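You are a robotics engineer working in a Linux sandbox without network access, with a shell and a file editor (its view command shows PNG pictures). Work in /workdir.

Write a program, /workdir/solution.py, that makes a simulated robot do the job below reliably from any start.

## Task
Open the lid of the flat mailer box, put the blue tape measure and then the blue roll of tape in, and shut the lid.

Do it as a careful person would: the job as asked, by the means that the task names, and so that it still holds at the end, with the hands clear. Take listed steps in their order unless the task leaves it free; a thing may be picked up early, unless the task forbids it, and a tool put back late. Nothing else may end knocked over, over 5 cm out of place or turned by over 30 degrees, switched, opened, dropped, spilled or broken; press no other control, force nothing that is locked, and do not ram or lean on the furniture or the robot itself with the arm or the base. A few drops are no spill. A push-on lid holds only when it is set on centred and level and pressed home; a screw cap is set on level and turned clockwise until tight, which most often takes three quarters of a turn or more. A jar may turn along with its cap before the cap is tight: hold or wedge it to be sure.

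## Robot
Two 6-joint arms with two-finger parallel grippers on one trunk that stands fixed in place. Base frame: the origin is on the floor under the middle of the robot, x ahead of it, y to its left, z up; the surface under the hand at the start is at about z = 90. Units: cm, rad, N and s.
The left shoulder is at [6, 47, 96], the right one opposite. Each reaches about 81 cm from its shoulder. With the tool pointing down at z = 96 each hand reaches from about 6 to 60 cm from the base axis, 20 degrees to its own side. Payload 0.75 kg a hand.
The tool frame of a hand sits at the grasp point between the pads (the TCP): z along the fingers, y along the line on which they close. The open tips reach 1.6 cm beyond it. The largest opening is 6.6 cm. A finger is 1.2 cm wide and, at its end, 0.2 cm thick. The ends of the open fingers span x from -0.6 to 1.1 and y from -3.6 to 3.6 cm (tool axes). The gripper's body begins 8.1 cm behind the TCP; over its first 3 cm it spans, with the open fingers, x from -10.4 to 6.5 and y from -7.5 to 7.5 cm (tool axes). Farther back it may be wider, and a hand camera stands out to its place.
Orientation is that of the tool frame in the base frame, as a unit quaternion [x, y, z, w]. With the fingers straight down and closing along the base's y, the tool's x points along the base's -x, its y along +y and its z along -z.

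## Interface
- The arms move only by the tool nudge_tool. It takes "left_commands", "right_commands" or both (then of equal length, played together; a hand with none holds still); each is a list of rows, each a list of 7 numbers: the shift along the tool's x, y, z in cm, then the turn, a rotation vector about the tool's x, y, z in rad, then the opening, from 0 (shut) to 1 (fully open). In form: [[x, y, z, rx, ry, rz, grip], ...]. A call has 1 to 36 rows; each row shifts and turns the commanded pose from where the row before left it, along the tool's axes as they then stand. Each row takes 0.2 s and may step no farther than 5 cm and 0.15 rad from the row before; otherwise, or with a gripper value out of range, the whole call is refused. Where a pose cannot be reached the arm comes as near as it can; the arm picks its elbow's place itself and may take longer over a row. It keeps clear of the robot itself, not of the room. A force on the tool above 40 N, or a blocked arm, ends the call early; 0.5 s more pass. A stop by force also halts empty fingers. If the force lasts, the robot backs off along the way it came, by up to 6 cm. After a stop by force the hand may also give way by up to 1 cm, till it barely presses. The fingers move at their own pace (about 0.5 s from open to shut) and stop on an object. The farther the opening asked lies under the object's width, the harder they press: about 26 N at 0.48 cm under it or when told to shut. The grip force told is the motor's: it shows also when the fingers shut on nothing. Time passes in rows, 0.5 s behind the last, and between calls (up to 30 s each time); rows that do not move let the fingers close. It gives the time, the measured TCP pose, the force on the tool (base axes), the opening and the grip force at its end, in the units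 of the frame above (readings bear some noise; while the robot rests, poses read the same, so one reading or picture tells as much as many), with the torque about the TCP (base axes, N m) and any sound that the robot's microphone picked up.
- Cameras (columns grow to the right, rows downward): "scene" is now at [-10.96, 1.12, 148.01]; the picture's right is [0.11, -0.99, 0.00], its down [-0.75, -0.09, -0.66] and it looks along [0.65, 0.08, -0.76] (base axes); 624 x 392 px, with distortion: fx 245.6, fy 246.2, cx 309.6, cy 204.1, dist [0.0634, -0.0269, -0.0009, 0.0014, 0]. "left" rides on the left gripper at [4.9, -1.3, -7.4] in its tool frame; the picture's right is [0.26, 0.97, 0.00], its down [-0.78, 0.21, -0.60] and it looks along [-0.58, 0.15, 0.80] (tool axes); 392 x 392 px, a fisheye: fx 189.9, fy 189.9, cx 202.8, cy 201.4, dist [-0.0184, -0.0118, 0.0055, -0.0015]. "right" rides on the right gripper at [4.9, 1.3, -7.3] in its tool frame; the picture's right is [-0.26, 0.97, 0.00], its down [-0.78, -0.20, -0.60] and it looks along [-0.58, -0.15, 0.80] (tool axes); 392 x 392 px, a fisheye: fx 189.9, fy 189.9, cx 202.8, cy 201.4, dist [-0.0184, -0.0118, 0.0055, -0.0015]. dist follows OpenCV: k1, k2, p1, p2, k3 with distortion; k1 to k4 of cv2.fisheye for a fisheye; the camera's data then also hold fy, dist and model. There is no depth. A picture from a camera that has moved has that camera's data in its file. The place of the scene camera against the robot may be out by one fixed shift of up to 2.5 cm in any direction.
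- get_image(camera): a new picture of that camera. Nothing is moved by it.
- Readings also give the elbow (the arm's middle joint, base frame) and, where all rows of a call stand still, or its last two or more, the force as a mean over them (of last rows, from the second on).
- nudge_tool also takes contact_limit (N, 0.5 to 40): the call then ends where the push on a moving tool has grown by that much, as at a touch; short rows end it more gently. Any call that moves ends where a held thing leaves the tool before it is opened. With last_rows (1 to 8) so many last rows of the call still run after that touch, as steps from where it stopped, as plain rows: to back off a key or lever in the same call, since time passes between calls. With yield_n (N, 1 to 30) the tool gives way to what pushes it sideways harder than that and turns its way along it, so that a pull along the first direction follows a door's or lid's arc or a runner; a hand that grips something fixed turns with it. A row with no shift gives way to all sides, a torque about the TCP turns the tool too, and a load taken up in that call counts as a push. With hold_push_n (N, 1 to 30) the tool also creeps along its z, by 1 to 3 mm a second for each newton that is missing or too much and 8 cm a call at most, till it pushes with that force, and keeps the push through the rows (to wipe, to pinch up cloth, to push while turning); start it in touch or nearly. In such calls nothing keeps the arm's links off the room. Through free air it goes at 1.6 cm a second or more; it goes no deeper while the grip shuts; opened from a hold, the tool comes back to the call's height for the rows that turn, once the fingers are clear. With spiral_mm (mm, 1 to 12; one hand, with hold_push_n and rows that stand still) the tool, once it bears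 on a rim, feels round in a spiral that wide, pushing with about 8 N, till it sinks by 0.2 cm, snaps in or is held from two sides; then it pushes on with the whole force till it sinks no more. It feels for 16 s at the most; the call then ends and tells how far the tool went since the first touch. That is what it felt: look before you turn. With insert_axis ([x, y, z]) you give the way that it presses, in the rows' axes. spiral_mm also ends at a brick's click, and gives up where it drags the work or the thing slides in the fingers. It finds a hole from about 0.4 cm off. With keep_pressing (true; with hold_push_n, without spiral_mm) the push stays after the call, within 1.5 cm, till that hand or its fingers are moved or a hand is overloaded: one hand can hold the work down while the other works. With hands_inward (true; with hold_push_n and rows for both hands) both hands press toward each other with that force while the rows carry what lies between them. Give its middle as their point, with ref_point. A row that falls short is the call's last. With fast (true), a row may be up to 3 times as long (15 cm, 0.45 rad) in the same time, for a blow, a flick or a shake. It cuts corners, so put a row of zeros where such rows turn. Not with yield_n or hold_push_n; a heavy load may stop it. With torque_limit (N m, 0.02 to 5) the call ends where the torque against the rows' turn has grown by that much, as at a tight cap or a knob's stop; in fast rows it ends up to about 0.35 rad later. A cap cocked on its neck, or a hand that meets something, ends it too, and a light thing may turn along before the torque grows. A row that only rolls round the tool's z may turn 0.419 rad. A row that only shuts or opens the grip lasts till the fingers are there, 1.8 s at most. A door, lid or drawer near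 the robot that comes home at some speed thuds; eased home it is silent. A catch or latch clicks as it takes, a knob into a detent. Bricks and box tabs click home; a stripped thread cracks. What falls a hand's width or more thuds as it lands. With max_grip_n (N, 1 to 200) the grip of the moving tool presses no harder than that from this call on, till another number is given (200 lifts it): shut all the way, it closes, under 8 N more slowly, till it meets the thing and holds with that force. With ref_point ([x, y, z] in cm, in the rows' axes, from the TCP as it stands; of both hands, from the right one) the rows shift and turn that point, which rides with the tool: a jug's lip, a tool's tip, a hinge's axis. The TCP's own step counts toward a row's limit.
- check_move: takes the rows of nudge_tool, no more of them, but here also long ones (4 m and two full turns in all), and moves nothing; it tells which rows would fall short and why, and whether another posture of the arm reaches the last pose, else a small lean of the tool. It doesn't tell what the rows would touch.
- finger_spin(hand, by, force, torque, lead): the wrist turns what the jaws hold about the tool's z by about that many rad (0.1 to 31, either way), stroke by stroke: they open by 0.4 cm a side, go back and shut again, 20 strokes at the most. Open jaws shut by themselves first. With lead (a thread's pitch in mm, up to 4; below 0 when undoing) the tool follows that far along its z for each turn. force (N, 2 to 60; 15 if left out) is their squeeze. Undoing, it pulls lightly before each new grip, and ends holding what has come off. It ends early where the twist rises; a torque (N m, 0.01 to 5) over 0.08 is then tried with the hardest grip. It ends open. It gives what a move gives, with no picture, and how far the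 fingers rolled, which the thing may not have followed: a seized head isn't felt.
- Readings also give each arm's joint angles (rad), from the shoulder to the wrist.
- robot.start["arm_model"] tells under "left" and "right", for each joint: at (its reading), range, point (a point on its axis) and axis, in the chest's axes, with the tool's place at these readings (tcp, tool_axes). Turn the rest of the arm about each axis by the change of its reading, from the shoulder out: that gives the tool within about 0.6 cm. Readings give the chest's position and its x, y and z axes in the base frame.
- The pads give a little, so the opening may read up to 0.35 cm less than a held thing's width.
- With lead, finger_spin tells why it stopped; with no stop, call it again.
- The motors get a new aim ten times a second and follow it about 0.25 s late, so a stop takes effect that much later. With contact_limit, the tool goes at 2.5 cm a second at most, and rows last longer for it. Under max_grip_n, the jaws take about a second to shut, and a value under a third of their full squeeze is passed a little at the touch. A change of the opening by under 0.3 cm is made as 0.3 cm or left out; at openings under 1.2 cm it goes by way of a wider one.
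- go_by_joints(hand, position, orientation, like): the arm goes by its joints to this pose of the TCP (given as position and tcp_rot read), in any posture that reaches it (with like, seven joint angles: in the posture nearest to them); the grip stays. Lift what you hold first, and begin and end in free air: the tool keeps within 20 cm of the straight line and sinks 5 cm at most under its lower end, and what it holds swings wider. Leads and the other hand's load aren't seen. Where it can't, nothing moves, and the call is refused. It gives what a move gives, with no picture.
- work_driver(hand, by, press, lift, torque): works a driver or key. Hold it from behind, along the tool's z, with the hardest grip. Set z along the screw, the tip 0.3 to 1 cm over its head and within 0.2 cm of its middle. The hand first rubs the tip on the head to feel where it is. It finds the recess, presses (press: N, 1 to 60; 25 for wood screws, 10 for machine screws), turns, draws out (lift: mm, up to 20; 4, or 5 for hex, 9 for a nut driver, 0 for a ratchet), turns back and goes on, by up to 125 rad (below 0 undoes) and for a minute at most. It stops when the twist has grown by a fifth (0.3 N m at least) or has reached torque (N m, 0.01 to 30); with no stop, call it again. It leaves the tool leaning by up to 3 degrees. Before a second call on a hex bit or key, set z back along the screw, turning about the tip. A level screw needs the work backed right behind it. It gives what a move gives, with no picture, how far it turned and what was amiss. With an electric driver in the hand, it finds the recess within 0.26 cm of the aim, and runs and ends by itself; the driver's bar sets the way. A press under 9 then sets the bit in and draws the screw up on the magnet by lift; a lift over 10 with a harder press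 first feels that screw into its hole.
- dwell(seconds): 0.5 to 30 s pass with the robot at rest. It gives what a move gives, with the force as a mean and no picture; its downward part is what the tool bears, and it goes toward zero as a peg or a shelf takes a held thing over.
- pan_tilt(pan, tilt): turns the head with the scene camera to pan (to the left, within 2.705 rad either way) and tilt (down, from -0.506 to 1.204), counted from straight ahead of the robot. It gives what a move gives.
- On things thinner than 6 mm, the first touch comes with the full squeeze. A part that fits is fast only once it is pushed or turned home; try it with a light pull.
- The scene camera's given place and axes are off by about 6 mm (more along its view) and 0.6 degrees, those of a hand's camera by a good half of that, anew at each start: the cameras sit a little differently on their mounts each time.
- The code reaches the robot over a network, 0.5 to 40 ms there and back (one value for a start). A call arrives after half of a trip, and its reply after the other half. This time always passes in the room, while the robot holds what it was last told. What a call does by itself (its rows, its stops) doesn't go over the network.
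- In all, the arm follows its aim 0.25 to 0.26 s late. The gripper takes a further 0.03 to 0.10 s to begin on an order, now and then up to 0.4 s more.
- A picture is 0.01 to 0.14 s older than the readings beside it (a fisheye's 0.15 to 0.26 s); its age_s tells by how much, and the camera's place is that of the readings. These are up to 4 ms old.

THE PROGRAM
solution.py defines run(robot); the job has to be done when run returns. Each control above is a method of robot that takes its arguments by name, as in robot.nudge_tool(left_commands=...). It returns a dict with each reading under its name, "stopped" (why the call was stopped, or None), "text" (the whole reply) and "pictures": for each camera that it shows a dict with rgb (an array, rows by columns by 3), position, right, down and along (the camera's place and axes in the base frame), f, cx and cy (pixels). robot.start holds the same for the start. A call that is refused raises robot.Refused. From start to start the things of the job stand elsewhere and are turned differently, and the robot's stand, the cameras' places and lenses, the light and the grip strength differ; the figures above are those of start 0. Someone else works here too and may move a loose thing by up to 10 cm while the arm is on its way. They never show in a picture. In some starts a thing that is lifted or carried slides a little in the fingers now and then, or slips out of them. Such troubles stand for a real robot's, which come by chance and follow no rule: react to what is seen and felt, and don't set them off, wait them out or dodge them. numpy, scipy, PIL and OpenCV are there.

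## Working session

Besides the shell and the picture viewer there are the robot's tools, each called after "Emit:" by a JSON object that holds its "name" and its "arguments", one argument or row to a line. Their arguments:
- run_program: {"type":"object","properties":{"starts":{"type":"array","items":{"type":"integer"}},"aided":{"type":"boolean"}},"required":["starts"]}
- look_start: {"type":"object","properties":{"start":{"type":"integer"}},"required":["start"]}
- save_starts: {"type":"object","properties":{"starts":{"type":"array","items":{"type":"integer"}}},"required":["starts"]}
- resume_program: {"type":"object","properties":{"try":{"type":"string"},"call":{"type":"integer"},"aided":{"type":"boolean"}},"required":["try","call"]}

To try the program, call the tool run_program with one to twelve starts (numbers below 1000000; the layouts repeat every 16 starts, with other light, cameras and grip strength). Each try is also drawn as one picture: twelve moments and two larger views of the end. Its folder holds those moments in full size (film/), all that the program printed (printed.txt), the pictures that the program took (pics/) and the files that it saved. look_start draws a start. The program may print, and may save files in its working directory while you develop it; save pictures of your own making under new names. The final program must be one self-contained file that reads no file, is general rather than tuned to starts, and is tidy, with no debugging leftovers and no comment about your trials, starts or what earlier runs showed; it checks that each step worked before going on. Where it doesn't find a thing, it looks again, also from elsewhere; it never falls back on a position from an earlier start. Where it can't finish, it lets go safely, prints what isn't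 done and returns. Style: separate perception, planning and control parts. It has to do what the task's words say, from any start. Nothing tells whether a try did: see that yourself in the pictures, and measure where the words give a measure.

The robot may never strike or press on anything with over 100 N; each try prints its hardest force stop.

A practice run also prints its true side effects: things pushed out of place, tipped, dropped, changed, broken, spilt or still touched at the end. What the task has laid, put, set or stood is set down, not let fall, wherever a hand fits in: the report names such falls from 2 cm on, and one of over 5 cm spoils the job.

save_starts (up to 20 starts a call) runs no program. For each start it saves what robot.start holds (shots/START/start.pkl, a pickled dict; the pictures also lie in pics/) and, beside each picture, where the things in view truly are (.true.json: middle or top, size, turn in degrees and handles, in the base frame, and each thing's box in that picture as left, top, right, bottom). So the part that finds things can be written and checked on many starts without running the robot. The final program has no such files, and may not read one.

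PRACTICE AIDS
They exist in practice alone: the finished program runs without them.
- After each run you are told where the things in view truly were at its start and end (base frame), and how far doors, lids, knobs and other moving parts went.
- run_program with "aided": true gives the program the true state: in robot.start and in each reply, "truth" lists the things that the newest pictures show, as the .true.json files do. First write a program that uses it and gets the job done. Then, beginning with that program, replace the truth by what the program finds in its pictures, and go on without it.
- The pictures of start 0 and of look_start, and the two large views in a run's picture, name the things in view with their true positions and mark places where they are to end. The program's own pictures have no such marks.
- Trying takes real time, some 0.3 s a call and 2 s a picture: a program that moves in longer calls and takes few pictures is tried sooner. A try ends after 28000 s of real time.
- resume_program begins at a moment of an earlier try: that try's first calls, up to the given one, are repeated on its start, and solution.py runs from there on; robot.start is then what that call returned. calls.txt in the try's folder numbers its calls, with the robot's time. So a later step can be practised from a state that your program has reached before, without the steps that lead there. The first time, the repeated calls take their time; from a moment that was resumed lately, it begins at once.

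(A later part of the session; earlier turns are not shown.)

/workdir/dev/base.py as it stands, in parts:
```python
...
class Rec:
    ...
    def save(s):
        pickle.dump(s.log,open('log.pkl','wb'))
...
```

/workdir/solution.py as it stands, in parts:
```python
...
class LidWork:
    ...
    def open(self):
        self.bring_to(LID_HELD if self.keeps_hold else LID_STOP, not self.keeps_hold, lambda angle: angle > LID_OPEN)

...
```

View /workdir/dev/m0.png

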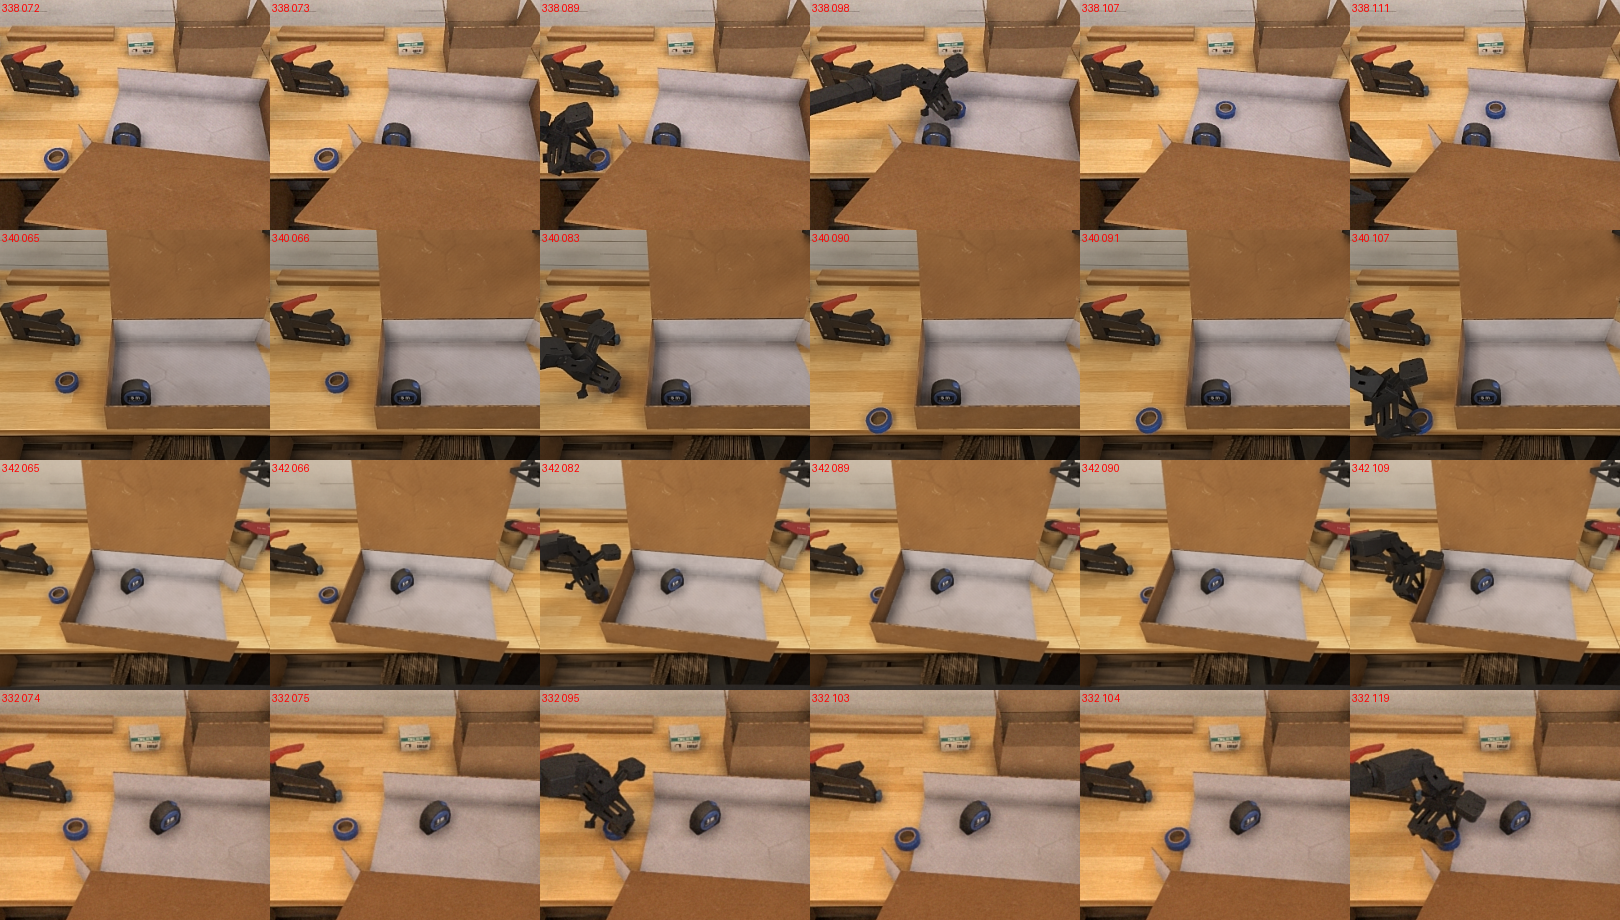

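Emit:
{"name": "run_program", "arguments": {
  "starts": [344,345,346,347,348,349,350,351]
}}

```text
start 344: the program ran to its end; ended at 218 s after 95 calls; force stops 0; side effects: none; picture: runs/059_start344/film.png
truly, at the start (base frame, cm): white-lined mailer box lid middle [44.0, -18.3, 99.0], turned to -0.0 degrees (shut 0.0, open 150.0); tape measure middle [39.1, 36.6, 93.3], turned -33.0 degrees; white-lined mailer box middle [44.0, -18.3, 94.4], turned -90.0 degrees; insulating tape roll middle [32.6, 18.1, 90.9], turned 61.0 degrees; white-lined mailer box end flap middle [55.6, -41.5, 94.6], turned to 43.0 degrees (shut 0.0, open 120.0); cable reel fourth socket flap middle [61.8, 54.4, 106.4], turned to 0.0 degrees (shut 0.0, open 95.0); cable reel first socket flap middle [65.4, 50.3, 109.6], turned to 0.0 degrees (shut 0.0, open 95.0); cable reel third socket flap middle [63.8, 52.0, 100.9], turned to -0.0 degrees (shut 0.0, open 95.0); staple gun lever middle [59.8, 25.6, 103.2], turned to -0.0 degrees (shut 0.0, open 22.0); cable reel second socket flap middle [67.5, 48.0, 104.1], turned to -0.0 degrees (shut 0.0, open 95.0); order box long front flap middle [65.4, -30.0, 104.6], turned to 108.0 degrees (shut 0.0, open 190.0); staple gun middle [59.5, 23.6, 96.1], turned -99.0 degrees; cable reel drum middle [70.4, 56.3, 105.2], turned to 0.0 degrees (shut 0.0, open 360.0); tape gun middle [47.6, -79.9, 93.3], turned -86.0 degrees; tape gun tape roll middle [54.8, -73.8, 92.8], turned to 0.1 degrees (shut 0.0, open 360.0)
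truly, at the end (base frame, cm): white-lined mailer box lid middle [43.9, -18.3, 99.0], turned to -0.0 degrees (shut 0.0, open 150.0); tape measure middle [36.9, -13.0, 93.7], turned -88.0 degrees; white-lined mailer box middle [43.9, -18.3, 94.4], turned -90.0 degrees; insulating tape roll middle [45.4, -9.0, 91.3], turned -5.0 degrees; white-lined mailer box end flap middle [55.5, -41.6, 94.6], turned to 43.0 degrees (shut 0.0, open 120.0); cable reel fourth socket flap middle [61.8, 54.4, 106.4], turned to 0.0 degrees (shut 0.0, open 95.0); cable reel first socket flap middle [65.4, 50.3, 109.6], turned to 0.0 degrees (shut 0.0, open 95.0); cable reel third socket flap middle [63.8, 52.0, 100.9], turned to -0.0 degrees (shut 0.0, open 95.0); staple gun lever middle [59.8, 25.6, 103.2], turned to -0.0 degrees (shut 0.0, open 22.0); cable reel second socket flap middle [67.5, 48.0, 104.1], turned to -0.0 degrees (shut 0.0, open 95.0); order box long front flap middle [65.4, -30.0, 104.6], turned to 108.0 degrees (shut 0.0, open 190.0); staple gun middle [59.5, 23.6, 96.1], turned -99.0 degrees; tape gun middle [47.6, -79.9, 93.3], turned -86.0 degrees; cable reel drum middle [70.4, 56.3, 105.2], turned to 0.0 degrees (shut 0.0, open 360.0); tape gun tape roll middle [54.8, -73.8, 92.8], turned to 0.1 degrees (shut 0.0, open 360.0); tape gun middle [68.8, -58.6, 93.3], turned -112.0 degrees
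truly, parts that move: white-lined mailer box lid turns from 0 (shut) to 150 (open) degrees: -0 at the start, -0 to 102 on the way, -0 at the end; white-lined mailer box end flap turns from 0 (shut) to 120 (open) degrees: 43 at the start, 43 to 43 on the way, 43 at the end; cable reel fourth socket flap turns from 0 (shut) to 95 (open) degrees: 0 at the start, 0 to 0 on the way, 0 at the end; cable reel first socket flap turns from 0 (shut) to 95 (open) degrees: 0 at the start, 0 to 0 on the way, 0 at the end; cable reel third socket flap turns from 0 (shut) to 95 (open) degrees: -0 at the start, -0 to -0 on the way, -0 at the end; staple gun lever turns from 0 (shut) to 22 (open) degrees: -0 at the start, -0 to -0 on the way, -0 at the end; cable reel second socket flap turns from 0 (shut) to 95 (open) degrees: -0 at the start, -0 to -0 on the way, -0 at the end; order box long front flap turns from 0 (shut) to 190 (open) degrees: 108 at the start, 108 to 108 on the way, 108 at the end
Done: both things are in the box, and its lid is shut.

start 345: the program ran to its end; ended at 264 s after 111 calls; force stops 0; side effects: none; picture: runs/059_start345/film.png
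truly, at the start (base frame, cm): white-lined mailer box lid middle [42.3, -16.0, 99.0], turned to -0.0 degrees (shut 0.0, open 150.0); tape measure middle [31.4, 27.3, 93.3], turned 10.0 degrees; white-lined mailer box middle [42.3, -16.0, 94.4], turned 85.0 degrees; insulating tape roll middle [30.2, 19.9, 90.9], turned 92.0 degrees; cable reel fourth socket flap middle [56.8, 59.4, 106.4], turned to 0.0 degrees (shut 0.0, open 95.0); cable reel first socket flap middle [60.4, 55.3, 109.6], turned to 0.0 degrees (shut 0.0, open 95.0); staple gun lever middle [54.8, 30.6, 103.2], turned to -0.0 degrees (shut 0.0, open 22.0); cable reel third socket flap middle [58.8, 57.0, 100.9], turned to -0.0 degrees (shut 0.0, open 95.0); cable reel second socket flap middle [62.5, 53.0, 104.1], turned to -0.0 degrees (shut 0.0, open 95.0); staple gun middle [54.5, 28.6, 96.1], turned -99.0 degrees; tape gun middle [42.6, -74.9, 93.3], turned -86.0 degrees; tape gun tape roll middle [49.8, -68.8, 92.8], turned to 0.1 degrees (shut 0.0, open 360.0); order box long front flap middle [60.4, -25.0, 104.6], turned to 108.0 degrees (shut 0.0, open 190.0); cable reel drum middle [65.4, 61.3, 105.2], turned to 0.0 degrees (shut 0.0, open 360.0); tape gun middle [63.8, -53.6, 93.3], turned -112.0 degrees; order box short right flap middle [70.0, -37.7, 104.2], turned to 102.0 degrees (shut 0.0, open 190.0)
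truly, at the end (base frame, cm): white-lined mailer box lid middle [43.4, -16.1, 99.0], turned to -0.0 degrees (shut 0.0, open 150.0); tape measure middle [42.5, -9.6, 93.7], turned -45.0 degrees; white-lined mailer box middle [43.4, -16.1, 94.4], turned 82.0 degrees; insulating tape roll middle [43.4, -1.1, 91.3], turned 52.0 degrees; cable reel fourth socket flap middle [56.8, 59.4, 106.4], turned to 0.0 degrees (shut 0.0, open 95.0); marker cap middle [42.8, -91.0, 91.0], turned -84.0 degrees; cable reel first socket flap middle [60.4, 55.3, 109.6], turned to 0.0 degrees (shut 0.0, open 95.0); staple gun lever middle [54.8, 30.6, 103.2], turned to -0.0 degrees (shut 0.0, open 22.0); tape gun middle [42.6, -74.9, 93.3], turned -86.0 degrees; cable reel third socket flap middle [58.8, 57.0, 100.9], turned to -0.0 degrees (shut 0.0, open 95.0); tape gun pressure roller middle [47.0, -80.3, 93.6], turned to -0.0 degrees (shut 0.0, open 360.0); cable reel second socket flap middle [62.5, 53.0, 104.1], turned to -0.0 degrees (shut 0.0, open 95.0); staple gun middle [54.5, 28.6, 96.1], turned -99.0 degrees; marker pen middle [48.2, -90.4, 90.8], turned -84.0 degrees; cable reel drum middle [65.4, 61.3, 105.2], turned to 0.0 degrees (shut 0.0, open 360.0); sachet middle [36.4, -116.4, 90.8]
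truly, parts that move: white-lined mailer box lid turns from 0 (shut) to 150 (open) degrees: -0 at the start, -0 to 150 on the way, -0 at the end; cable reel fourth socket flap turns from 0 (shut) to 95 (open) degrees: 0 at the start, 0 to 0 on the way, 0 at the end; cable reel first socket flap turns from 0 (shut) to 95 (open) degrees: 0 at the start, 0 to 0 on the way, 0 at the end; staple gun lever turns from 0 (shut) to 22 (open) degrees: -0 at the start, -0 to -0 on the way, -0 at the end; cable reel third socket flap turns from 0 (shut) to 95 (open) degrees: -0 at the start, -0 to -0 on the way, -0 at the end; cable reel second socket flap turns from 0 (shut) to 95 (open) degrees: -0 at the start, -0 to -0 on the way, -0 at the end; tape gun tape roll turns from 0 (shut) to 360 (open) degrees: 0.1 at the start, 0.1 to 0.1 on the way, 0.1 at the end; order box long front flap turns from 0 (shut) to 190 (open) degrees: 108 at the start, 108 to 108 on the way, 108 at the end
Done: both things are in the box, and its lid is shut.

start 346: the program ran to its end; ended at 289 s after 127 calls; force stops 0; side effects: none; picture: runs/059_start346/film.png
truly, at the start (base frame, cm): white-lined mailer box lid middle [44.7, -11.2, 99.0], turned to -0.0 degrees (shut 0.0, open 150.0); tape measure middle [51.2, 35.1, 93.3], turned -137.0 degrees; white-lined mailer box middle [44.7, -11.2, 94.4], turned 89.0 degrees; insulating tape roll middle [48.0, 22.2, 90.9], turned 73.0 degrees; staple gun lever middle [59.8, 35.6, 103.2], turned to -0.0 degrees (shut 0.0, open 22.0); tape gun middle [47.6, -69.9, 93.3], turned -86.0 degrees; cable reel fourth socket flap middle [61.8, 64.4, 106.4], turned to 0.0 degrees (shut 0.0, open 95.0); tape gun tape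 roll middle [54.8, -63.8, 92.8], turned to 0.1 degrees (shut 0.0, open 360.0); staple gun middle [59.5, 33.6, 96.1], turned -99.0 degrees; cable reel first socket flap middle [65.4, 60.3, 109.6], turned to 0.0 degrees (shut 0.0, open 95.0); cable reel third socket flap middle [63.8, 62.0, 100.9], turned to -0.0 degrees (shut 0.0, open 95.0); cable reel second socket flap middle [67.5, 58.0, 104.1], turned to -0.0 degrees (shut 0.0, open 95.0); white-lined mailer box end flap middle [33.7, 12.4, 94.6], turned to 43.0 degrees (shut 0.0, open 120.0); tape gun pressure roller middle [52.0, -75.3, 93.6], turned to -0.0 degrees (shut 0.0, open 360.0); tape gun middle [68.8, -48.6, 93.3], turned -112.0 degrees; staple gun magazine slider middle [57.9, 23.4, 91.6], slid to 0.0 (shut 0.0, open 9.0)
truly, at the end (base frame, cm): white-lined mailer box lid middle [44.5, -11.2, 99.0], turned to -0.0 degrees (shut 0.0, open 150.0); tape measure middle [51.1, -2.7, 93.7], turned 134.0 degrees; white-lined mailer box middle [44.5, -11.2, 94.4], turned 89.0 degrees; insulating tape roll middle [42.3, 0.8, 91.3], turned 60.0 degrees; staple gun lever middle [59.8, 35.6, 103.2], turned to -0.0 degrees (shut 0.0, open 22.0); marker cap middle [47.8, -86.0, 91.0], turned -84.0 degrees; sachet middle [47.8, -94.5, 90.8]; tape gun middle [47.6, -69.9, 93.3], turned -86.0 degrees; cable reel fourth socket flap middle [61.8, 64.4, 106.4], turned to 0.0 degrees (shut 0.0, open 95.0); staple gun middle [59.5, 33.6, 96.1], turned -99.0 degrees; sachet middle [41.4, -111.4, 90.8]; cable reel first socket flap middle [65.4, 60.3, 109.6], turned to 0.0 degrees (shut 0.0, open 95.0); tape gun pressure roller middle [52.0, -75.3, 93.6], turned to -0.0 degrees (shut 0.0, open 360.0); cable reel third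 socket flap middle [63.8, 62.0, 100.9], turned to -0.0 degrees (shut 0.0, open 95.0); marker pen middle [53.2, -85.4, 90.8], turned -84.0 degrees; cable reel second socket flap middle [67.5, 58.0, 104.1], turned to -0.0 degrees (shut 0.0, open 95.0)
truly, parts that move: white-lined mailer box lid turns from 0 (shut) to 150 (open) degrees: -0 at the start, -0 to 150 on the way, -0 at the end; staple gun lever turns from 0 (shut) to 22 (open) degrees: -0 at the start, -0 to -0 on the way, -0 at the end; cable reel fourth socket flap turns from 0 (shut) to 95 (open) degrees: 0 at the start, 0 to 0 on the way, 0 at the end; tape gun tape roll turns from 0 (shut) to 360 (open) degrees: 0.1 at the start, 0.1 to 0.1 on the way, 0.1 at the end; cable reel first socket flap turns from 0 (shut) to 95 (open) degrees: 0 at the start, 0 to 0 on the way, 0 at the end; cable reel third socket flap turns from 0 (shut) to 95 (open) degrees: -0 at the start, -0 to -0 on the way, -0 at the end; cable reel second socket flap turns from 0 (shut) to 95 (open) degrees: -0 at the start, -0 to -0 on the way, -0 at the end; white-lined mailer box end flap turns from 0 (shut) to 120 (open) degrees: 43 at the start, 43 to 43 on the way, 43 at the end
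Done: both things are in the box, and its lid is shut.

start 347: the program ran to its end; ended at 223 s after 93 calls; force stops 0; side effects: none; picture: runs/059_start347/film.png
truly, at the start (base frame, cm): white-lined mailer box lid middle [36.9, -6.3, 99.0], turned to -0.0 degrees (shut 0.0, open 150.0); tape measure middle [42.6, 26.8, 93.3], turned -88.0 degrees; white-lined mailer box middle [36.9, -6.3, 94.4], turned -90.0 degrees; insulating tape roll middle [32.9, 21.4, 90.9], turned -74.0 degrees; staple gun lever middle [54.8, 40.6, 103.2], turned to -0.0 degrees (shut 0.0, open 22.0); tape gun middle [42.6, -64.9, 93.3], turned -86.0 degrees; tape gun tape roll middle [49.8, -58.8, 92.8], turned to 0.1 degrees (shut 0.0, open 360.0); staple gun middle [54.5, 38.6, 96.1], turned -99.0 degrees; white-lined mailer box end flap middle [48.5, -29.6, 94.6], turned to 43.0 degrees (shut 0.0, open 120.0); cable reel first socket flap middle [60.4, 65.3, 109.6], turned to 0.0 degrees (shut 0.0, open 95.0); cable reel fourth socket flap middle [56.8, 69.4, 106.4], turned to 0.0 degrees (shut 0.0, open 95.0); tape gun pressure roller middle [47.0, -70.3, 93.6], turned to -0.0 degrees (shut 0.0, open 360.0); cable reel second socket flap middle [62.5, 63.0, 104.1], turned to -0.0 degrees (shut 0.0, open 95.0); cable reel third socket flap middle [58.8, 67.0, 100.9], turned to -0.0 degrees (shut 0.0, open 95.0); staple gun magazine slider middle [52.9, 28.4, 91.6], slid to 0.0 (shut 0.0, open 9.0); tape gun middle [63.8, -43.6, 93.3], turned -112.0 degrees
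truly, at the end (base frame, cm): white-lined mailer box lid middle [36.8, -6.2, 99.0], turned to -0.0 degrees (shut 0.0, open 150.0); tape measure middle [37.2, 8.0, 93.7], turned -75.0 degrees; white-lined mailer box middle [36.8, -6.2, 94.4], turned -90.0 degrees; insulating tape roll middle [34.3, -5.9, 91.3], turned -80.0 degrees; staple gun lever middle [54.8, 40.6, 103.2], turned to -0.0 degrees (shut 0.0, open 22.0); tape gun middle [42.6, -64.9, 93.3], turned -86.0 degrees; tape gun tape roll middle [49.8, -58.8, 92.8], turned to 0.1 degrees (shut 0.0, open 360.0); staple gun middle [54.5, 38.6, 96.1], turned -99.0 degrees; white-lined mailer box end flap middle [48.4, -29.6, 94.6], turned to 43.0 degrees (shut 0.0, open 120.0); cable reel first socket flap middle [60.4, 65.3, 109.6], turned to 0.0 degrees (shut 0.0, open 95.0); cable reel fourth socket flap middle [56.8, 69.4, 106.4], turned to 0.0 degrees (shut 0.0, open 95.0); tape gun pressure roller middle [47.0, -70.3, 93.6], turned to -0.0 degrees (shut 0.0, open 360.0); cable reel second socket flap middle [62.5, 63.0, 104.1], turned to -0.0 degrees (shut 0.0, open 95.0); cable reel third socket flap middle [58.8, 67.0, 100.9], turned to -0.0 degrees (shut 0.0, open 95.0); staple gun magazine slider middle [52.9, 28.4, 91.6], slid to 0.0 (shut 0.0, open 9.0); tape gun middle [63.8, -43.6, 93.3], turned -112.0 degrees
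truly, parts that move: white-lined mailer box lid turns from 0 (shut) to 150 (open) degrees: -0 at the start, -0 to 103 on the way, -0 at the end; staple gun lever turns from 0 (shut) to 22 (open) degrees: -0 at the start, -0 to -0 on the way, -0 at the end; tape gun tape roll turns from 0 (shut) to 360 (open) degrees: 0.1 at the start, 0.1 to 0.1 on the way, 0.1 at the end; white-lined mailer box end flap turns from 0 (shut) to 120 (open) degrees: 43 at the start, 43 to 43 on the way, 43 at the end; cable reel first socket flap turns from 0 (shut) to 95 (open) degrees: 0 at the start, 0 to 0 on the way, 0 at the end; cable reel fourth socket flap turns from 0 (shut) to 95 (open) degrees: 0 at the start, 0 to 0 on the way, 0 at the end; tape gun pressure roller turns from 0 (shut) to 360 (open) degrees: -0 at the start, -0 to -0 on the way, -0 at the end; cable reel second socket flap turns from 0 (shut) to 95 (open) degrees: -0 at the start, -0 to -0 on the way, -0 at the end
Done: both things are in the box, and its lid is shut.

start 348: the program ran to its end; ended at 297 s after 127 calls; force stops 0; side effects: none; picture: runs/059_start348/film.png
truly, at the start (base frame, cm): white-lined mailer box lid middle [37.7, -12.8, 99.0], turned to -0.0 degrees (shut 0.0, open 150.0); tape measure middle [27.1, 16.0, 93.3], turned -125.0 degrees; white-lined mailer box middle [37.7, -12.8, 94.4], turned 85.0 degrees; insulating tape roll middle [42.3, 15.4, 90.9], turned 114.0 degrees; cable reel fourth socket flap middle [56.8, 59.4, 106.4], turned to 0.0 degrees (shut 0.0, open 95.0); cable reel first socket flap middle [60.4, 55.3, 109.6], turned to 0.0 degrees (shut 0.0, open 95.0); staple gun lever middle [54.8, 30.6, 103.2], turned to -0.0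 degrees (shut 0.0, open 22.0); cable reel third socket flap middle [58.8, 57.0, 100.9], turned to -0.0 degrees (shut 0.0, open 95.0); cable reel second socket flap middle [62.5, 53.0, 104.1], turned to -0.0 degrees (shut 0.0, open 95.0); staple gun middle [54.5, 28.6, 96.1], turned -99.0 degrees; tape gun middle [42.6, -74.9, 93.3], turned -86.0 degrees; tape gun tape roll middle [49.8, -68.8, 92.8], turned to 0.1 degrees (shut 0.0, open 360.0); order box long front flap middle [60.4, -25.0, 104.6], turned to 108.0 degrees (shut 0.0, open 190.0); cable reel drum middle [65.4, 61.3, 105.2], turned to 0.0 degrees (shut 0.0, open 360.0); tape gun middle [63.8, -53.6, 93.3], turned -112.0 degrees; white-lined mailer box end flap middle [28.3, 11.5, 94.6], turned to 43.0 degrees (shut 0.0, open 120.0)
truly, at the end (base frame, cm): white-lined mailer box lid middle [37.3, -12.7, 99.0], turned to -0.0 degrees (shut 0.0, open 150.0); tape measure middle [43.5, -5.2, 93.7], turned -53.0 degrees; white-lined mailer box middle [37.3, -12.7, 94.4], turned 85.0 degrees; insulating tape roll middle [33.5, -0.6, 91.3], turned -177.0 degrees; cable reel fourth socket flap middle [56.8, 59.4, 106.4], turned to 0.0 degrees (shut 0.0, open 95.0); marker cap middle [42.8, -91.0, 91.0], turned -84.0 degrees; tape gun middle [42.6, -74.9, 93.3], turned -86.0 degrees; cable reel first socket flap middle [60.4, 55.3, 109.6], turned to 0.0 degrees (shut 0.0, open 95.0); staple gun lever middle [54.8, 30.6, 103.2], turned to -0.0 degrees (shut 0.0, open 22.0); cable reel third socket flap middle [58.8, 57.0, 100.9], turned to -0.0 degrees (shut 0.0, open 95.0); tape gun pressure roller middle [47.0, -80.3, 93.6], turned to -0.0 degrees (shut 0.0, open 360.0); cable reel second socket flap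 middle [62.5, 53.0, 104.1], turned to -0.0 degrees (shut 0.0, open 95.0); marker pen middle [48.2, -90.4, 90.8], turned -84.0 degrees; staple gun middle [54.5, 28.6, 96.1], turned -99.0 degrees; sachet middle [36.4, -116.4, 90.8]; cable reel drum middle [65.4, 61.3, 105.2], turned to 0.0 degrees (shut 0.0, open 360.0)
truly, parts that move: white-lined mailer box lid turns from 0 (shut) to 150 (open) degrees: -0 at the start, -0 to 150 on the way, -0 at the end; cable reel fourth socket flap turns from 0 (shut) to 95 (open) degrees: 0 at the start, 0 to 0 on the way, 0 at the end; cable reel first socket flap turns from 0 (shut) to 95 (open) degrees: 0 at the start, 0 to 0 on the way, 0 at the end; staple gun lever turns from 0 (shut) to 22 (open) degrees: -0 at the start, -0 to -0 on the way, -0 at the end; cable reel third socket flap turns from 0 (shut) to 95 (open) degrees: -0 at the start, -0 to -0 on the way, -0 at the end; cable reel second socket flap turns from 0 (shut) to 95 (open) degrees: -0 at the start, -0 to -0 on the way, -0 at the end; tape gun tape roll turns from 0 (shut) to 360 (open) degrees: 0.1 at the start, 0.1 to 0.1 on the way, 0.1 at the end; order box long front flap turns from 0 (shut) to 190 (open) degrees: 108 at the start, 108 to 108 on the way, 108 at the end
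Done: both things are in the box, and its lid is shut.

start 349: the program ran to its end; ended at 265 s after 112 calls; force stops 0; side effects: none; picture: runs/059_start349/film.png
truly, at the start (base frame, cm): white-lined mailer box lid middle [37.5, -19.1, 99.0], turned to -0.0 degrees (shut 0.0, open 150.0); tape measure middle [34.9, 27.7, 93.3], turned -54.0 degrees; white-lined mailer box middle [37.5, -19.1, 94.4], turned 84.0 degrees; insulating tape roll middle [46.2, 11.1, 90.9], turned 102.0 degrees; cable reel fourth socket flap middle [56.8, 54.4, 106.4], turned to 0.0 degrees (shut 0.0, open 95.0); cable reel first socket flap middle [60.4, 50.3, 109.6], turned to 0.0 degrees (shut 0.0, open 95.0); cable reel third socket flap middle [58.8, 52.0, 100.9], turned to -0.0 degrees (shut 0.0, open 95.0); cable reel second socket flap middle [62.5, 48.0, 104.1], turned to -0.0 degrees (shut 0.0, open 95.0); staple gun lever middle [54.8, 25.6, 103.2], turned to -0.0 degrees (shut 0.0, open 22.0); order box long front flap middle [60.4, -30.0, 104.6], turned to 108.0 degrees (shut 0.0, open 190.0); cable reel drum middle [65.4, 56.3, 105.2], turned to 0.0 degrees (shut 0.0, open 360.0); staple gun middle [54.5, 23.6, 96.1], turned -99.0 degrees; tape gun tape roll middle [49.8, -73.8, 92.8], turned to 0.1 degrees (shut 0.0, open 360.0); tape gun middle [42.6, -79.9, 93.3], turned -86.0 degrees; tape gun middle [63.8, -58.6, 93.3], turned -112.0 degrees; order box short right flap middle [70.0, -42.7, 104.2], turned to 102.0 degrees (shut 0.0, open 190.0)
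truly, at the end (base frame, cm): white-lined mailer box lid middle [38.9, -19.6, 99.0], turned to -0.0 degrees (shut 0.0, open 150.0); tape measure middle [37.3, -13.4, 93.7], turned -66.0 degrees; white-lined mailer box middle [38.9, -19.6, 94.4], turned 81.0 degrees; insulating tape roll middle [39.1, -5.1, 91.3], turned 46.0 degrees; cable reel fourth socket flap middle [56.8, 54.4, 106.4], turned to 0.0 degrees (shut 0.0, open 95.0); tape gun middle [42.6, -79.9, 93.3], turned -86.0 degrees; cable reel first socket flap middle [60.4, 50.3, 109.6], turned to 0.0 degrees (shut 0.0, open 95.0); cable reel third socket flap middle [58.8, 52.0, 100.9], turned to -0.0 degrees (shut 0.0, open 95.0); tape gun pressure roller middle [47.0, -85.3, 93.6], turned to -0.0 degrees (shut 0.0, open 360.0); cable reel second socket flap middle [62.5, 48.0, 104.1], turned to -0.0 degrees (shut 0.0, open 95.0); staple gun lever middle [54.8, 25.6, 103.2], turned to -0.0 degrees (shut 0.0, open 22.0); sachet middle [42.8, -104.5, 90.8]; cable reel drum middle [65.4, 56.3, 105.2], turned to 0.0 degrees (shut 0.0, open 360.0); tape gun tape roll middle [49.8, -73.8, 92.8], turned to 0.1 degrees (shut 0.0, open 360.0); staple gun middle [54.5, 23.6, 96.1], turned -99.0 degrees; cable reel middle [65.8, 56.7, 105.8], turned -48.0 degrees
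truly, parts that move: white-lined mailer box lid turns from 0 (shut) to 150 (open) degrees: -0 at the start, -0 to 150 on the way, -0 at the end; cable reel fourth socket flap turns from 0 (shut) to 95 (open) degrees: 0 at the start, 0 to 0 on the way, 0 at the end; cable reel first socket flap turns from 0 (shut) to 95 (open) degrees: 0 at the start, 0 to 0 on the way, 0 at the end; cable reel third socket flap turns from 0 (shut) to 95 (open) degrees: -0 at the start, -0 to -0 on the way, -0 at the end; cable reel second socket flap turns from 0 (shut) to 95 (open) degrees: -0 at the start, -0 to -0 on the way, -0 at the end; staple gun lever turns from 0 (shut) to 22 (open) degrees: -0 at the start, -0 to -0 on the way, -0 at the end; order box long front flap turns from 0 (shut) to 190 (open) degrees: 108 at the start, 108 to 108 on the way, 108 at the end; cable reel drum turns from 0 (shut) to 360 (open) degrees: 0 at the start, 0 to 0 on the way, 0 at the end
Done: both things are in the box, and its lid is shut.

start 350: the program ran to its end; ended at 269 s after 115 calls; force stops 0; side effects: none; picture: runs/059_start350/film.png
truly, at the start (base frame, cm): white-lined mailer box lid middle [40.4, -26.0, 99.0], turned to -0.0 degrees (shut 0.0, open 150.0); tape measure middle [28.7, 27.4, 93.3], turned 39.0 degrees; white-lined mailer box middle [40.4, -26.0, 94.4], turned 87.0 degrees; insulating tape roll middle [38.9, 6.2, 90.9], turned -142.0 degrees; cable reel fourth socket flap middle [56.8, 49.4, 106.4], turned to 0.0 degrees (shut 0.0, open 95.0); cable reel first socket flap middle [60.4, 45.3, 109.6], turned to 0.0 degrees (shut 0.0, open 95.0); cable reel third socket flap middle [58.8, 47.0, 100.9], turned to -0.0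 degrees (shut 0.0, open 95.0); order box long front flap middle [60.4, -35.0, 104.6], turned to 108.0 degrees (shut 0.0, open 190.0); cable reel second socket flap middle [62.5, 43.0, 104.1], turned to -0.0 degrees (shut 0.0, open 95.0); cable reel drum middle [65.4, 51.3, 105.2], turned to 0.0 degrees (shut 0.0, open 360.0); staple gun lever middle [54.8, 20.6, 103.2], turned to -0.0 degrees (shut 0.0, open 22.0); cable reel middle [65.8, 51.7, 105.8], turned -48.0 degrees; order box short right flap middle [70.0, -47.7, 104.2], turned to 102.0 degrees (shut 0.0, open 190.0); staple gun middle [54.5, 18.6, 96.1], turned -99.0 degrees; tape gun middle [63.8, -63.6, 93.3], turned -112.0 degrees; tape gun tape roll middle [49.8, -78.8, 92.8], turned to 0.1 degrees (shut 0.0, open 360.0)
truly, at the end (base frame, cm): white-lined mailer box lid middle [41.3, -26.3, 99.0], turned to -0.0 degrees (shut 0.0, open 150.0); tape measure middle [35.4, -15.2, 93.7], turned -76.0 degrees; white-lined mailer box middle [41.3, -26.3, 94.4], turned 84.0 degrees; insulating tape roll middle [42.7, -11.5, 91.3], turned -129.0 degrees; cable reel fourth socket flap middle [56.8, 49.4, 106.4], turned to 0.0 degrees (shut 0.0, open 95.0); tape gun middle [42.6, -84.9, 93.3], turned -86.0 degrees; cable reel first socket flap middle [60.4, 45.3, 109.6], turned to 0.0 degrees (shut 0.0, open 95.0); cable reel third socket flap middle [58.8, 47.0, 100.9], turned to -0.0 degrees (shut 0.0, open 95.0); tape gun pressure roller middle [47.0, -90.3, 93.6], turned to -0.0 degrees (shut 0.0, open 360.0); cable reel second socket flap middle [62.5, 43.0, 104.1], turned to -0.0 degrees (shut 0.0, open 95.0); cable reel drum middle [65.4, 51.3, 105.2], turned to 0.0 degrees (shut 0.0, open 360.0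); tape gun tape roll middle [49.8, -78.8, 92.8], turned to 0.1 degrees (shut 0.0, open 360.0); sachet middle [42.8, -109.5, 90.8]; staple gun lever middle [54.8, 20.6, 103.2], turned to -0.0 degrees (shut 0.0, open 22.0); cable reel middle [65.8, 51.7, 105.8], turned -48.0 degrees; staple gun middle [54.5, 18.6, 96.1], turned -99.0 degrees
truly, parts that move: white-lined mailer box lid turns from 0 (shut) to 150 (open) degrees: -0 at the start, -0 to 150 on the way, -0 at the end; cable reel fourth socket flap turns from 0 (shut) to 95 (open) degrees: 0 at the start, 0 to 0 on the way, 0 at the end; cable reel first socket flap turns from 0 (shut) to 95 (open) degrees: 0 at the start, 0 to 0 on the way, 0 at the end; cable reel third socket flap turns from 0 (shut) to 95 (open) degrees: -0 at the start, -0 to -0 on the way, -0 at the end; order box long front flap turns from 0 (shut) to 190 (open) degrees: 108 at the start, 108 to 108 on the way, 108 at the end; cable reel second socket flap turns from 0 (shut) to 95 (open) degrees: -0 at the start, -0 to -0 on the way, -0 at the end; cable reel drum turns from 0 (shut) to 360 (open) degrees: 0 at the start, 0 to 0 on the way, 0 at the end; staple gun lever turns from 0 (shut) to 22 (open) degrees: -0 at the start, -0 to -0 on the way, -0 at the end
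Done: both things are in the box, and its lid is shut.

start 351: the program ran to its end; ended at 278 s after 115 calls; force stops 0; side effects: none; picture: runs/059_start351/film.png
truly, at the start (base frame, cm): white-lined mailer box lid middle [47.4, -15.6, 99.0], turned to -0.0 degrees (shut 0.0, open 150.0); tape measure middle [32.2, 25.4, 93.3], turned 56.0 degrees; white-lined mailer box middle [47.4, -15.6, 94.4], turned 84.0 degrees; insulating tape roll middle [50.3, 21.1, 90.9], turned 92.0 degrees; cable reel fourth socket flap middle [61.8, 54.4, 106.4], turned to 0.0 degrees (shut 0.0, open 95.0); cable reel first socket flap middle [65.4, 50.3, 109.6], turned to 0.0 degrees (shut 0.0, open 95.0); cable reel third socket flap middle [63.8, 52.0, 100.9], turned to -0.0 degrees (shut 0.0, open 95.0); staple gun lever middle [59.8, 25.6, 103.2], turned to -0.0 degrees (shut 0.0, open 22.0); cable reel second socket flap middle [67.5, 48.0, 104.1], turned to -0.0 degrees (shut 0.0, open 95.0); order box long front flap middle [65.4, -30.0, 104.6], turned to 108.0 degrees (shut 0.0, open 190.0); staple gun middle [59.5, 23.6, 96.1], turned -99.0 degrees; cable reel drum middle [70.4, 56.3, 105.2], turned to 0.0 degrees (shut 0.0, open 360.0); tape gun middle [47.6, -79.9, 93.3], turned -86.0 degrees; tape gun tape roll middle [54.8, -73.8, 92.8], turned to 0.1 degrees (shut 0.0, open 360.0); white-lined mailer box end flap middle [38.2, 8.7, 94.6], turned to 43.0 degrees (shut 0.0, open 120.0)
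truly, at the end (base frame, cm): white-lined mailer box lid middle [49.7, -16.4, 99.0], turned to -0.0 degrees (shut 0.0, open 150.0); tape measure middle [47.0, -7.3, 93.7], turned 115.0 degrees; white-lined mailer box middle [49.7, -16.4, 94.4], turned 79.0 degrees; insulating tape roll middle [54.5, -2.6, 91.3], turned 37.0 degrees; tape gun middle [47.6, -79.9, 93.3], turned -86.0 degrees; cable reel fourth socket flap middle [61.8, 54.4, 106.4], turned to 0.0 degrees (shut 0.0, open 95.0); marker cap middle [47.8, -96.0, 91.0], turned -84.0 degrees; cable reel first socket flap middle [65.4, 50.3, 109.6], turned to 0.0 degrees (shut 0.0, open 95.0); tape gun pressure roller middle [52.0, -85.3, 93.6], turned to -0.0 degrees (shut 0.0, open 360.0); cable reel third socket flap middle [63.8, 52.0, 100.9], turned to -0.0 degrees (shut 0.0, open 95.0); staple gun lever middle [59.8, 25.6, 103.2], turned to -0.0 degrees (shut 0.0, open 22.0); sachet middle [47.8, -104.5, 90.8]; cable reel second socket flap middle [67.5, 48.0, 104.1], turned to -0.0 degrees (shut 0.0, open 95.0); marker pen middle [53.2, -95.4, 90.8], turned -84.0 degrees; tape gun tape roll middle [54.8, -73.8, 92.8], turned to 0.1 degrees (shut 0.0, open 360.0); staple gun middle [59.5, 23.6, 96.1], turned -99.0 degrees
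truly, parts that move: white-lined mailer box lid turns from 0 (shut) to 150 (open) degrees: -0 at the start, -0 to 150 on the way, -0 at the end; cable reel fourth socket flap turns from 0 (shut) to 95 (open) degrees: 0 at the start, 0 to 0 on the way, 0 at the end; cable reel first socket flap turns from 0 (shut) to 95 (open) degrees: 0 at the start, 0 to 0 on the way, 0 at the end; cable reel third socket flap turns from 0 (shut) to 95 (open) degrees: -0 at the start, -0 to -0 on the way, -0 at the end; staple gun lever turns from 0 (shut) to 22 (open) degrees: -0 at the start, -0 to -0 on the way, -0 at the end; cable reel second socket flap turns from 0 (shut) to 95 (open) degrees: -0 at the start, -0 to -0 on the way, -0 at the end; order box long front flap turns from 0 (shut) to 190 (open) degrees: 108 at the start, 108 to 108 on the way, 108 at the end; cable reel drum turns from 0 (shut) to 360 (open) degrees: 0 at the start, 0 to 0 on the way, 0 at the end
Done: both things are in the box, and its lid is shut.
```

```bash
cd /workdir; md5sum solution.py runs/058_start336/solution.py runs/059_start351/solution.py; grep -nE 'truth|pickle|open\(|_log|TODO' solution.py | head; python - <<'E'
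from PIL import Image, ImageDraw
import glob,os
runs=sorted(glob.glob('runs/058_*')+glob.glob('runs/059_*'))
W=Image.new('RGB',(4*480,4*205))
A={0,3,4,6,7,8,11}
for k,run in enumerate(runs):
    n=int(run.split('start')[-1]); fs=sorted(glob.glob(run+'/pics/*_scene.png'))
    before=fs[-5] if n%16 in A else fs[-8]
    for j,f in enumerate((before,fs[-1])):
        im=Image.open(f).crop((230,70,530,326)).resize((240,205),Image.LANCZOS); ImageDraw.Draw(im).text((2,2),str(n),fill='red'); W.paste(im,(480*(k%4)+240*j,205*(k//4)))
W.save('dev/m0.png')
E
```

```text
1c44867c25b785b02953bb114c4fa434  solution.py
1c44867c25b785b02953bb114c4fa434  runs/058_start336/solution.py
1c44867c25b785b02953bb114c4fa434  runs/059_start351/solution.py
1437:    def open(self):
1576:        return [("find the box", self.prepare), ("open the lid", lambda: self.lid.open()),
```

View /workdir/dev/m0.png

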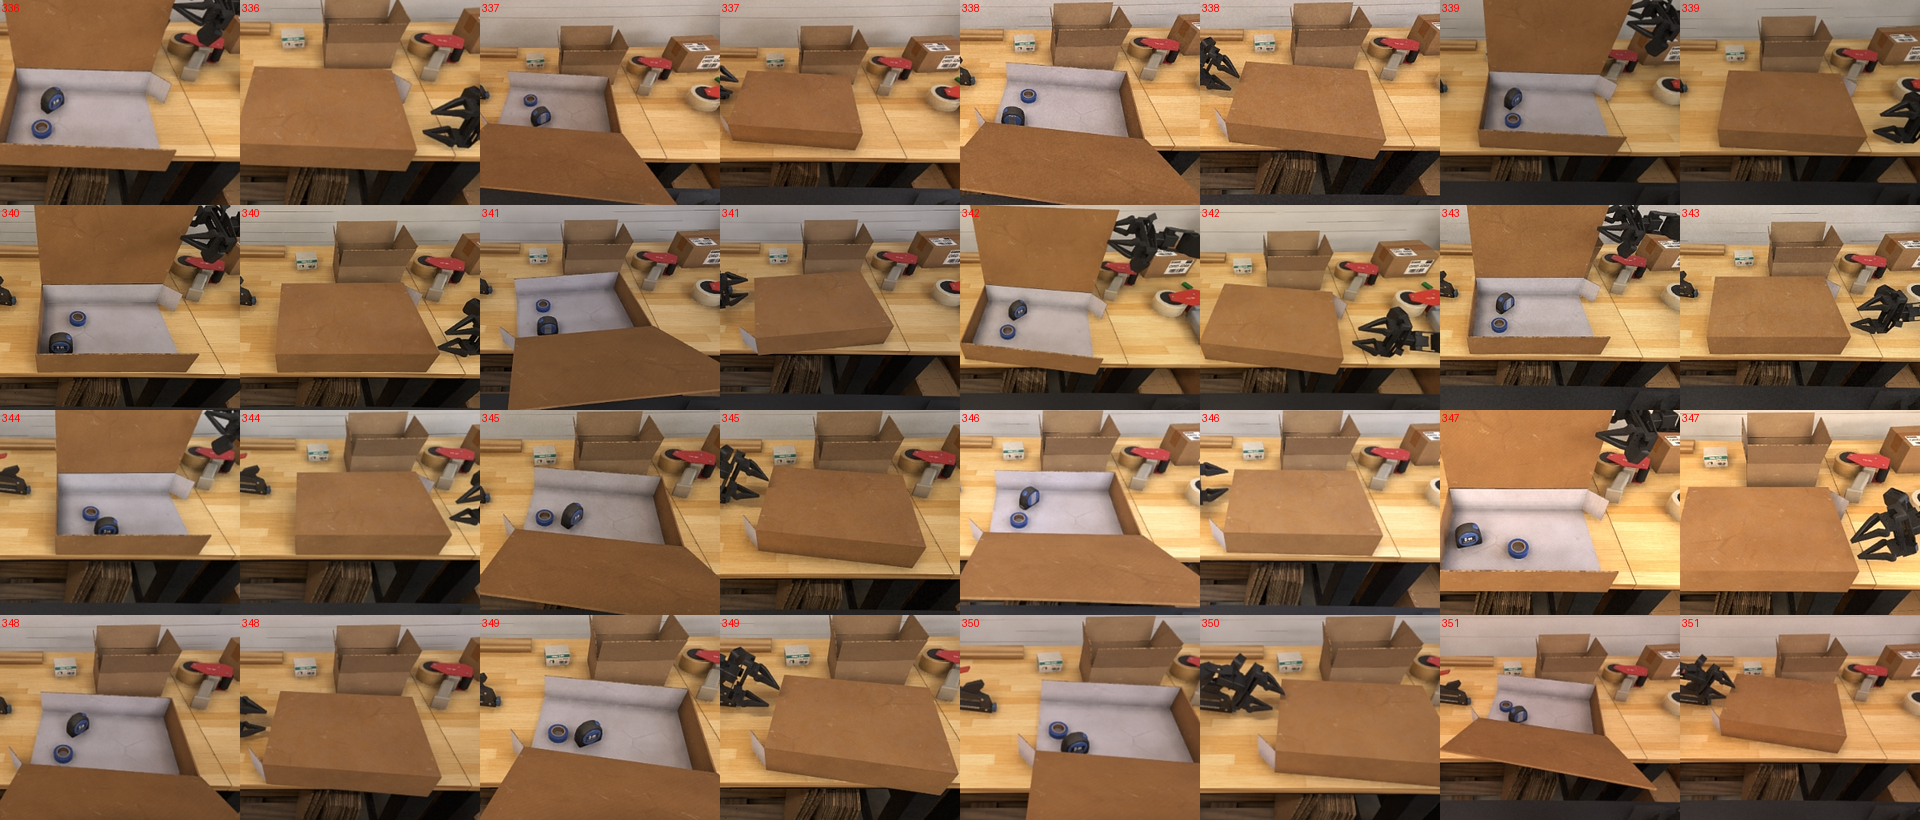

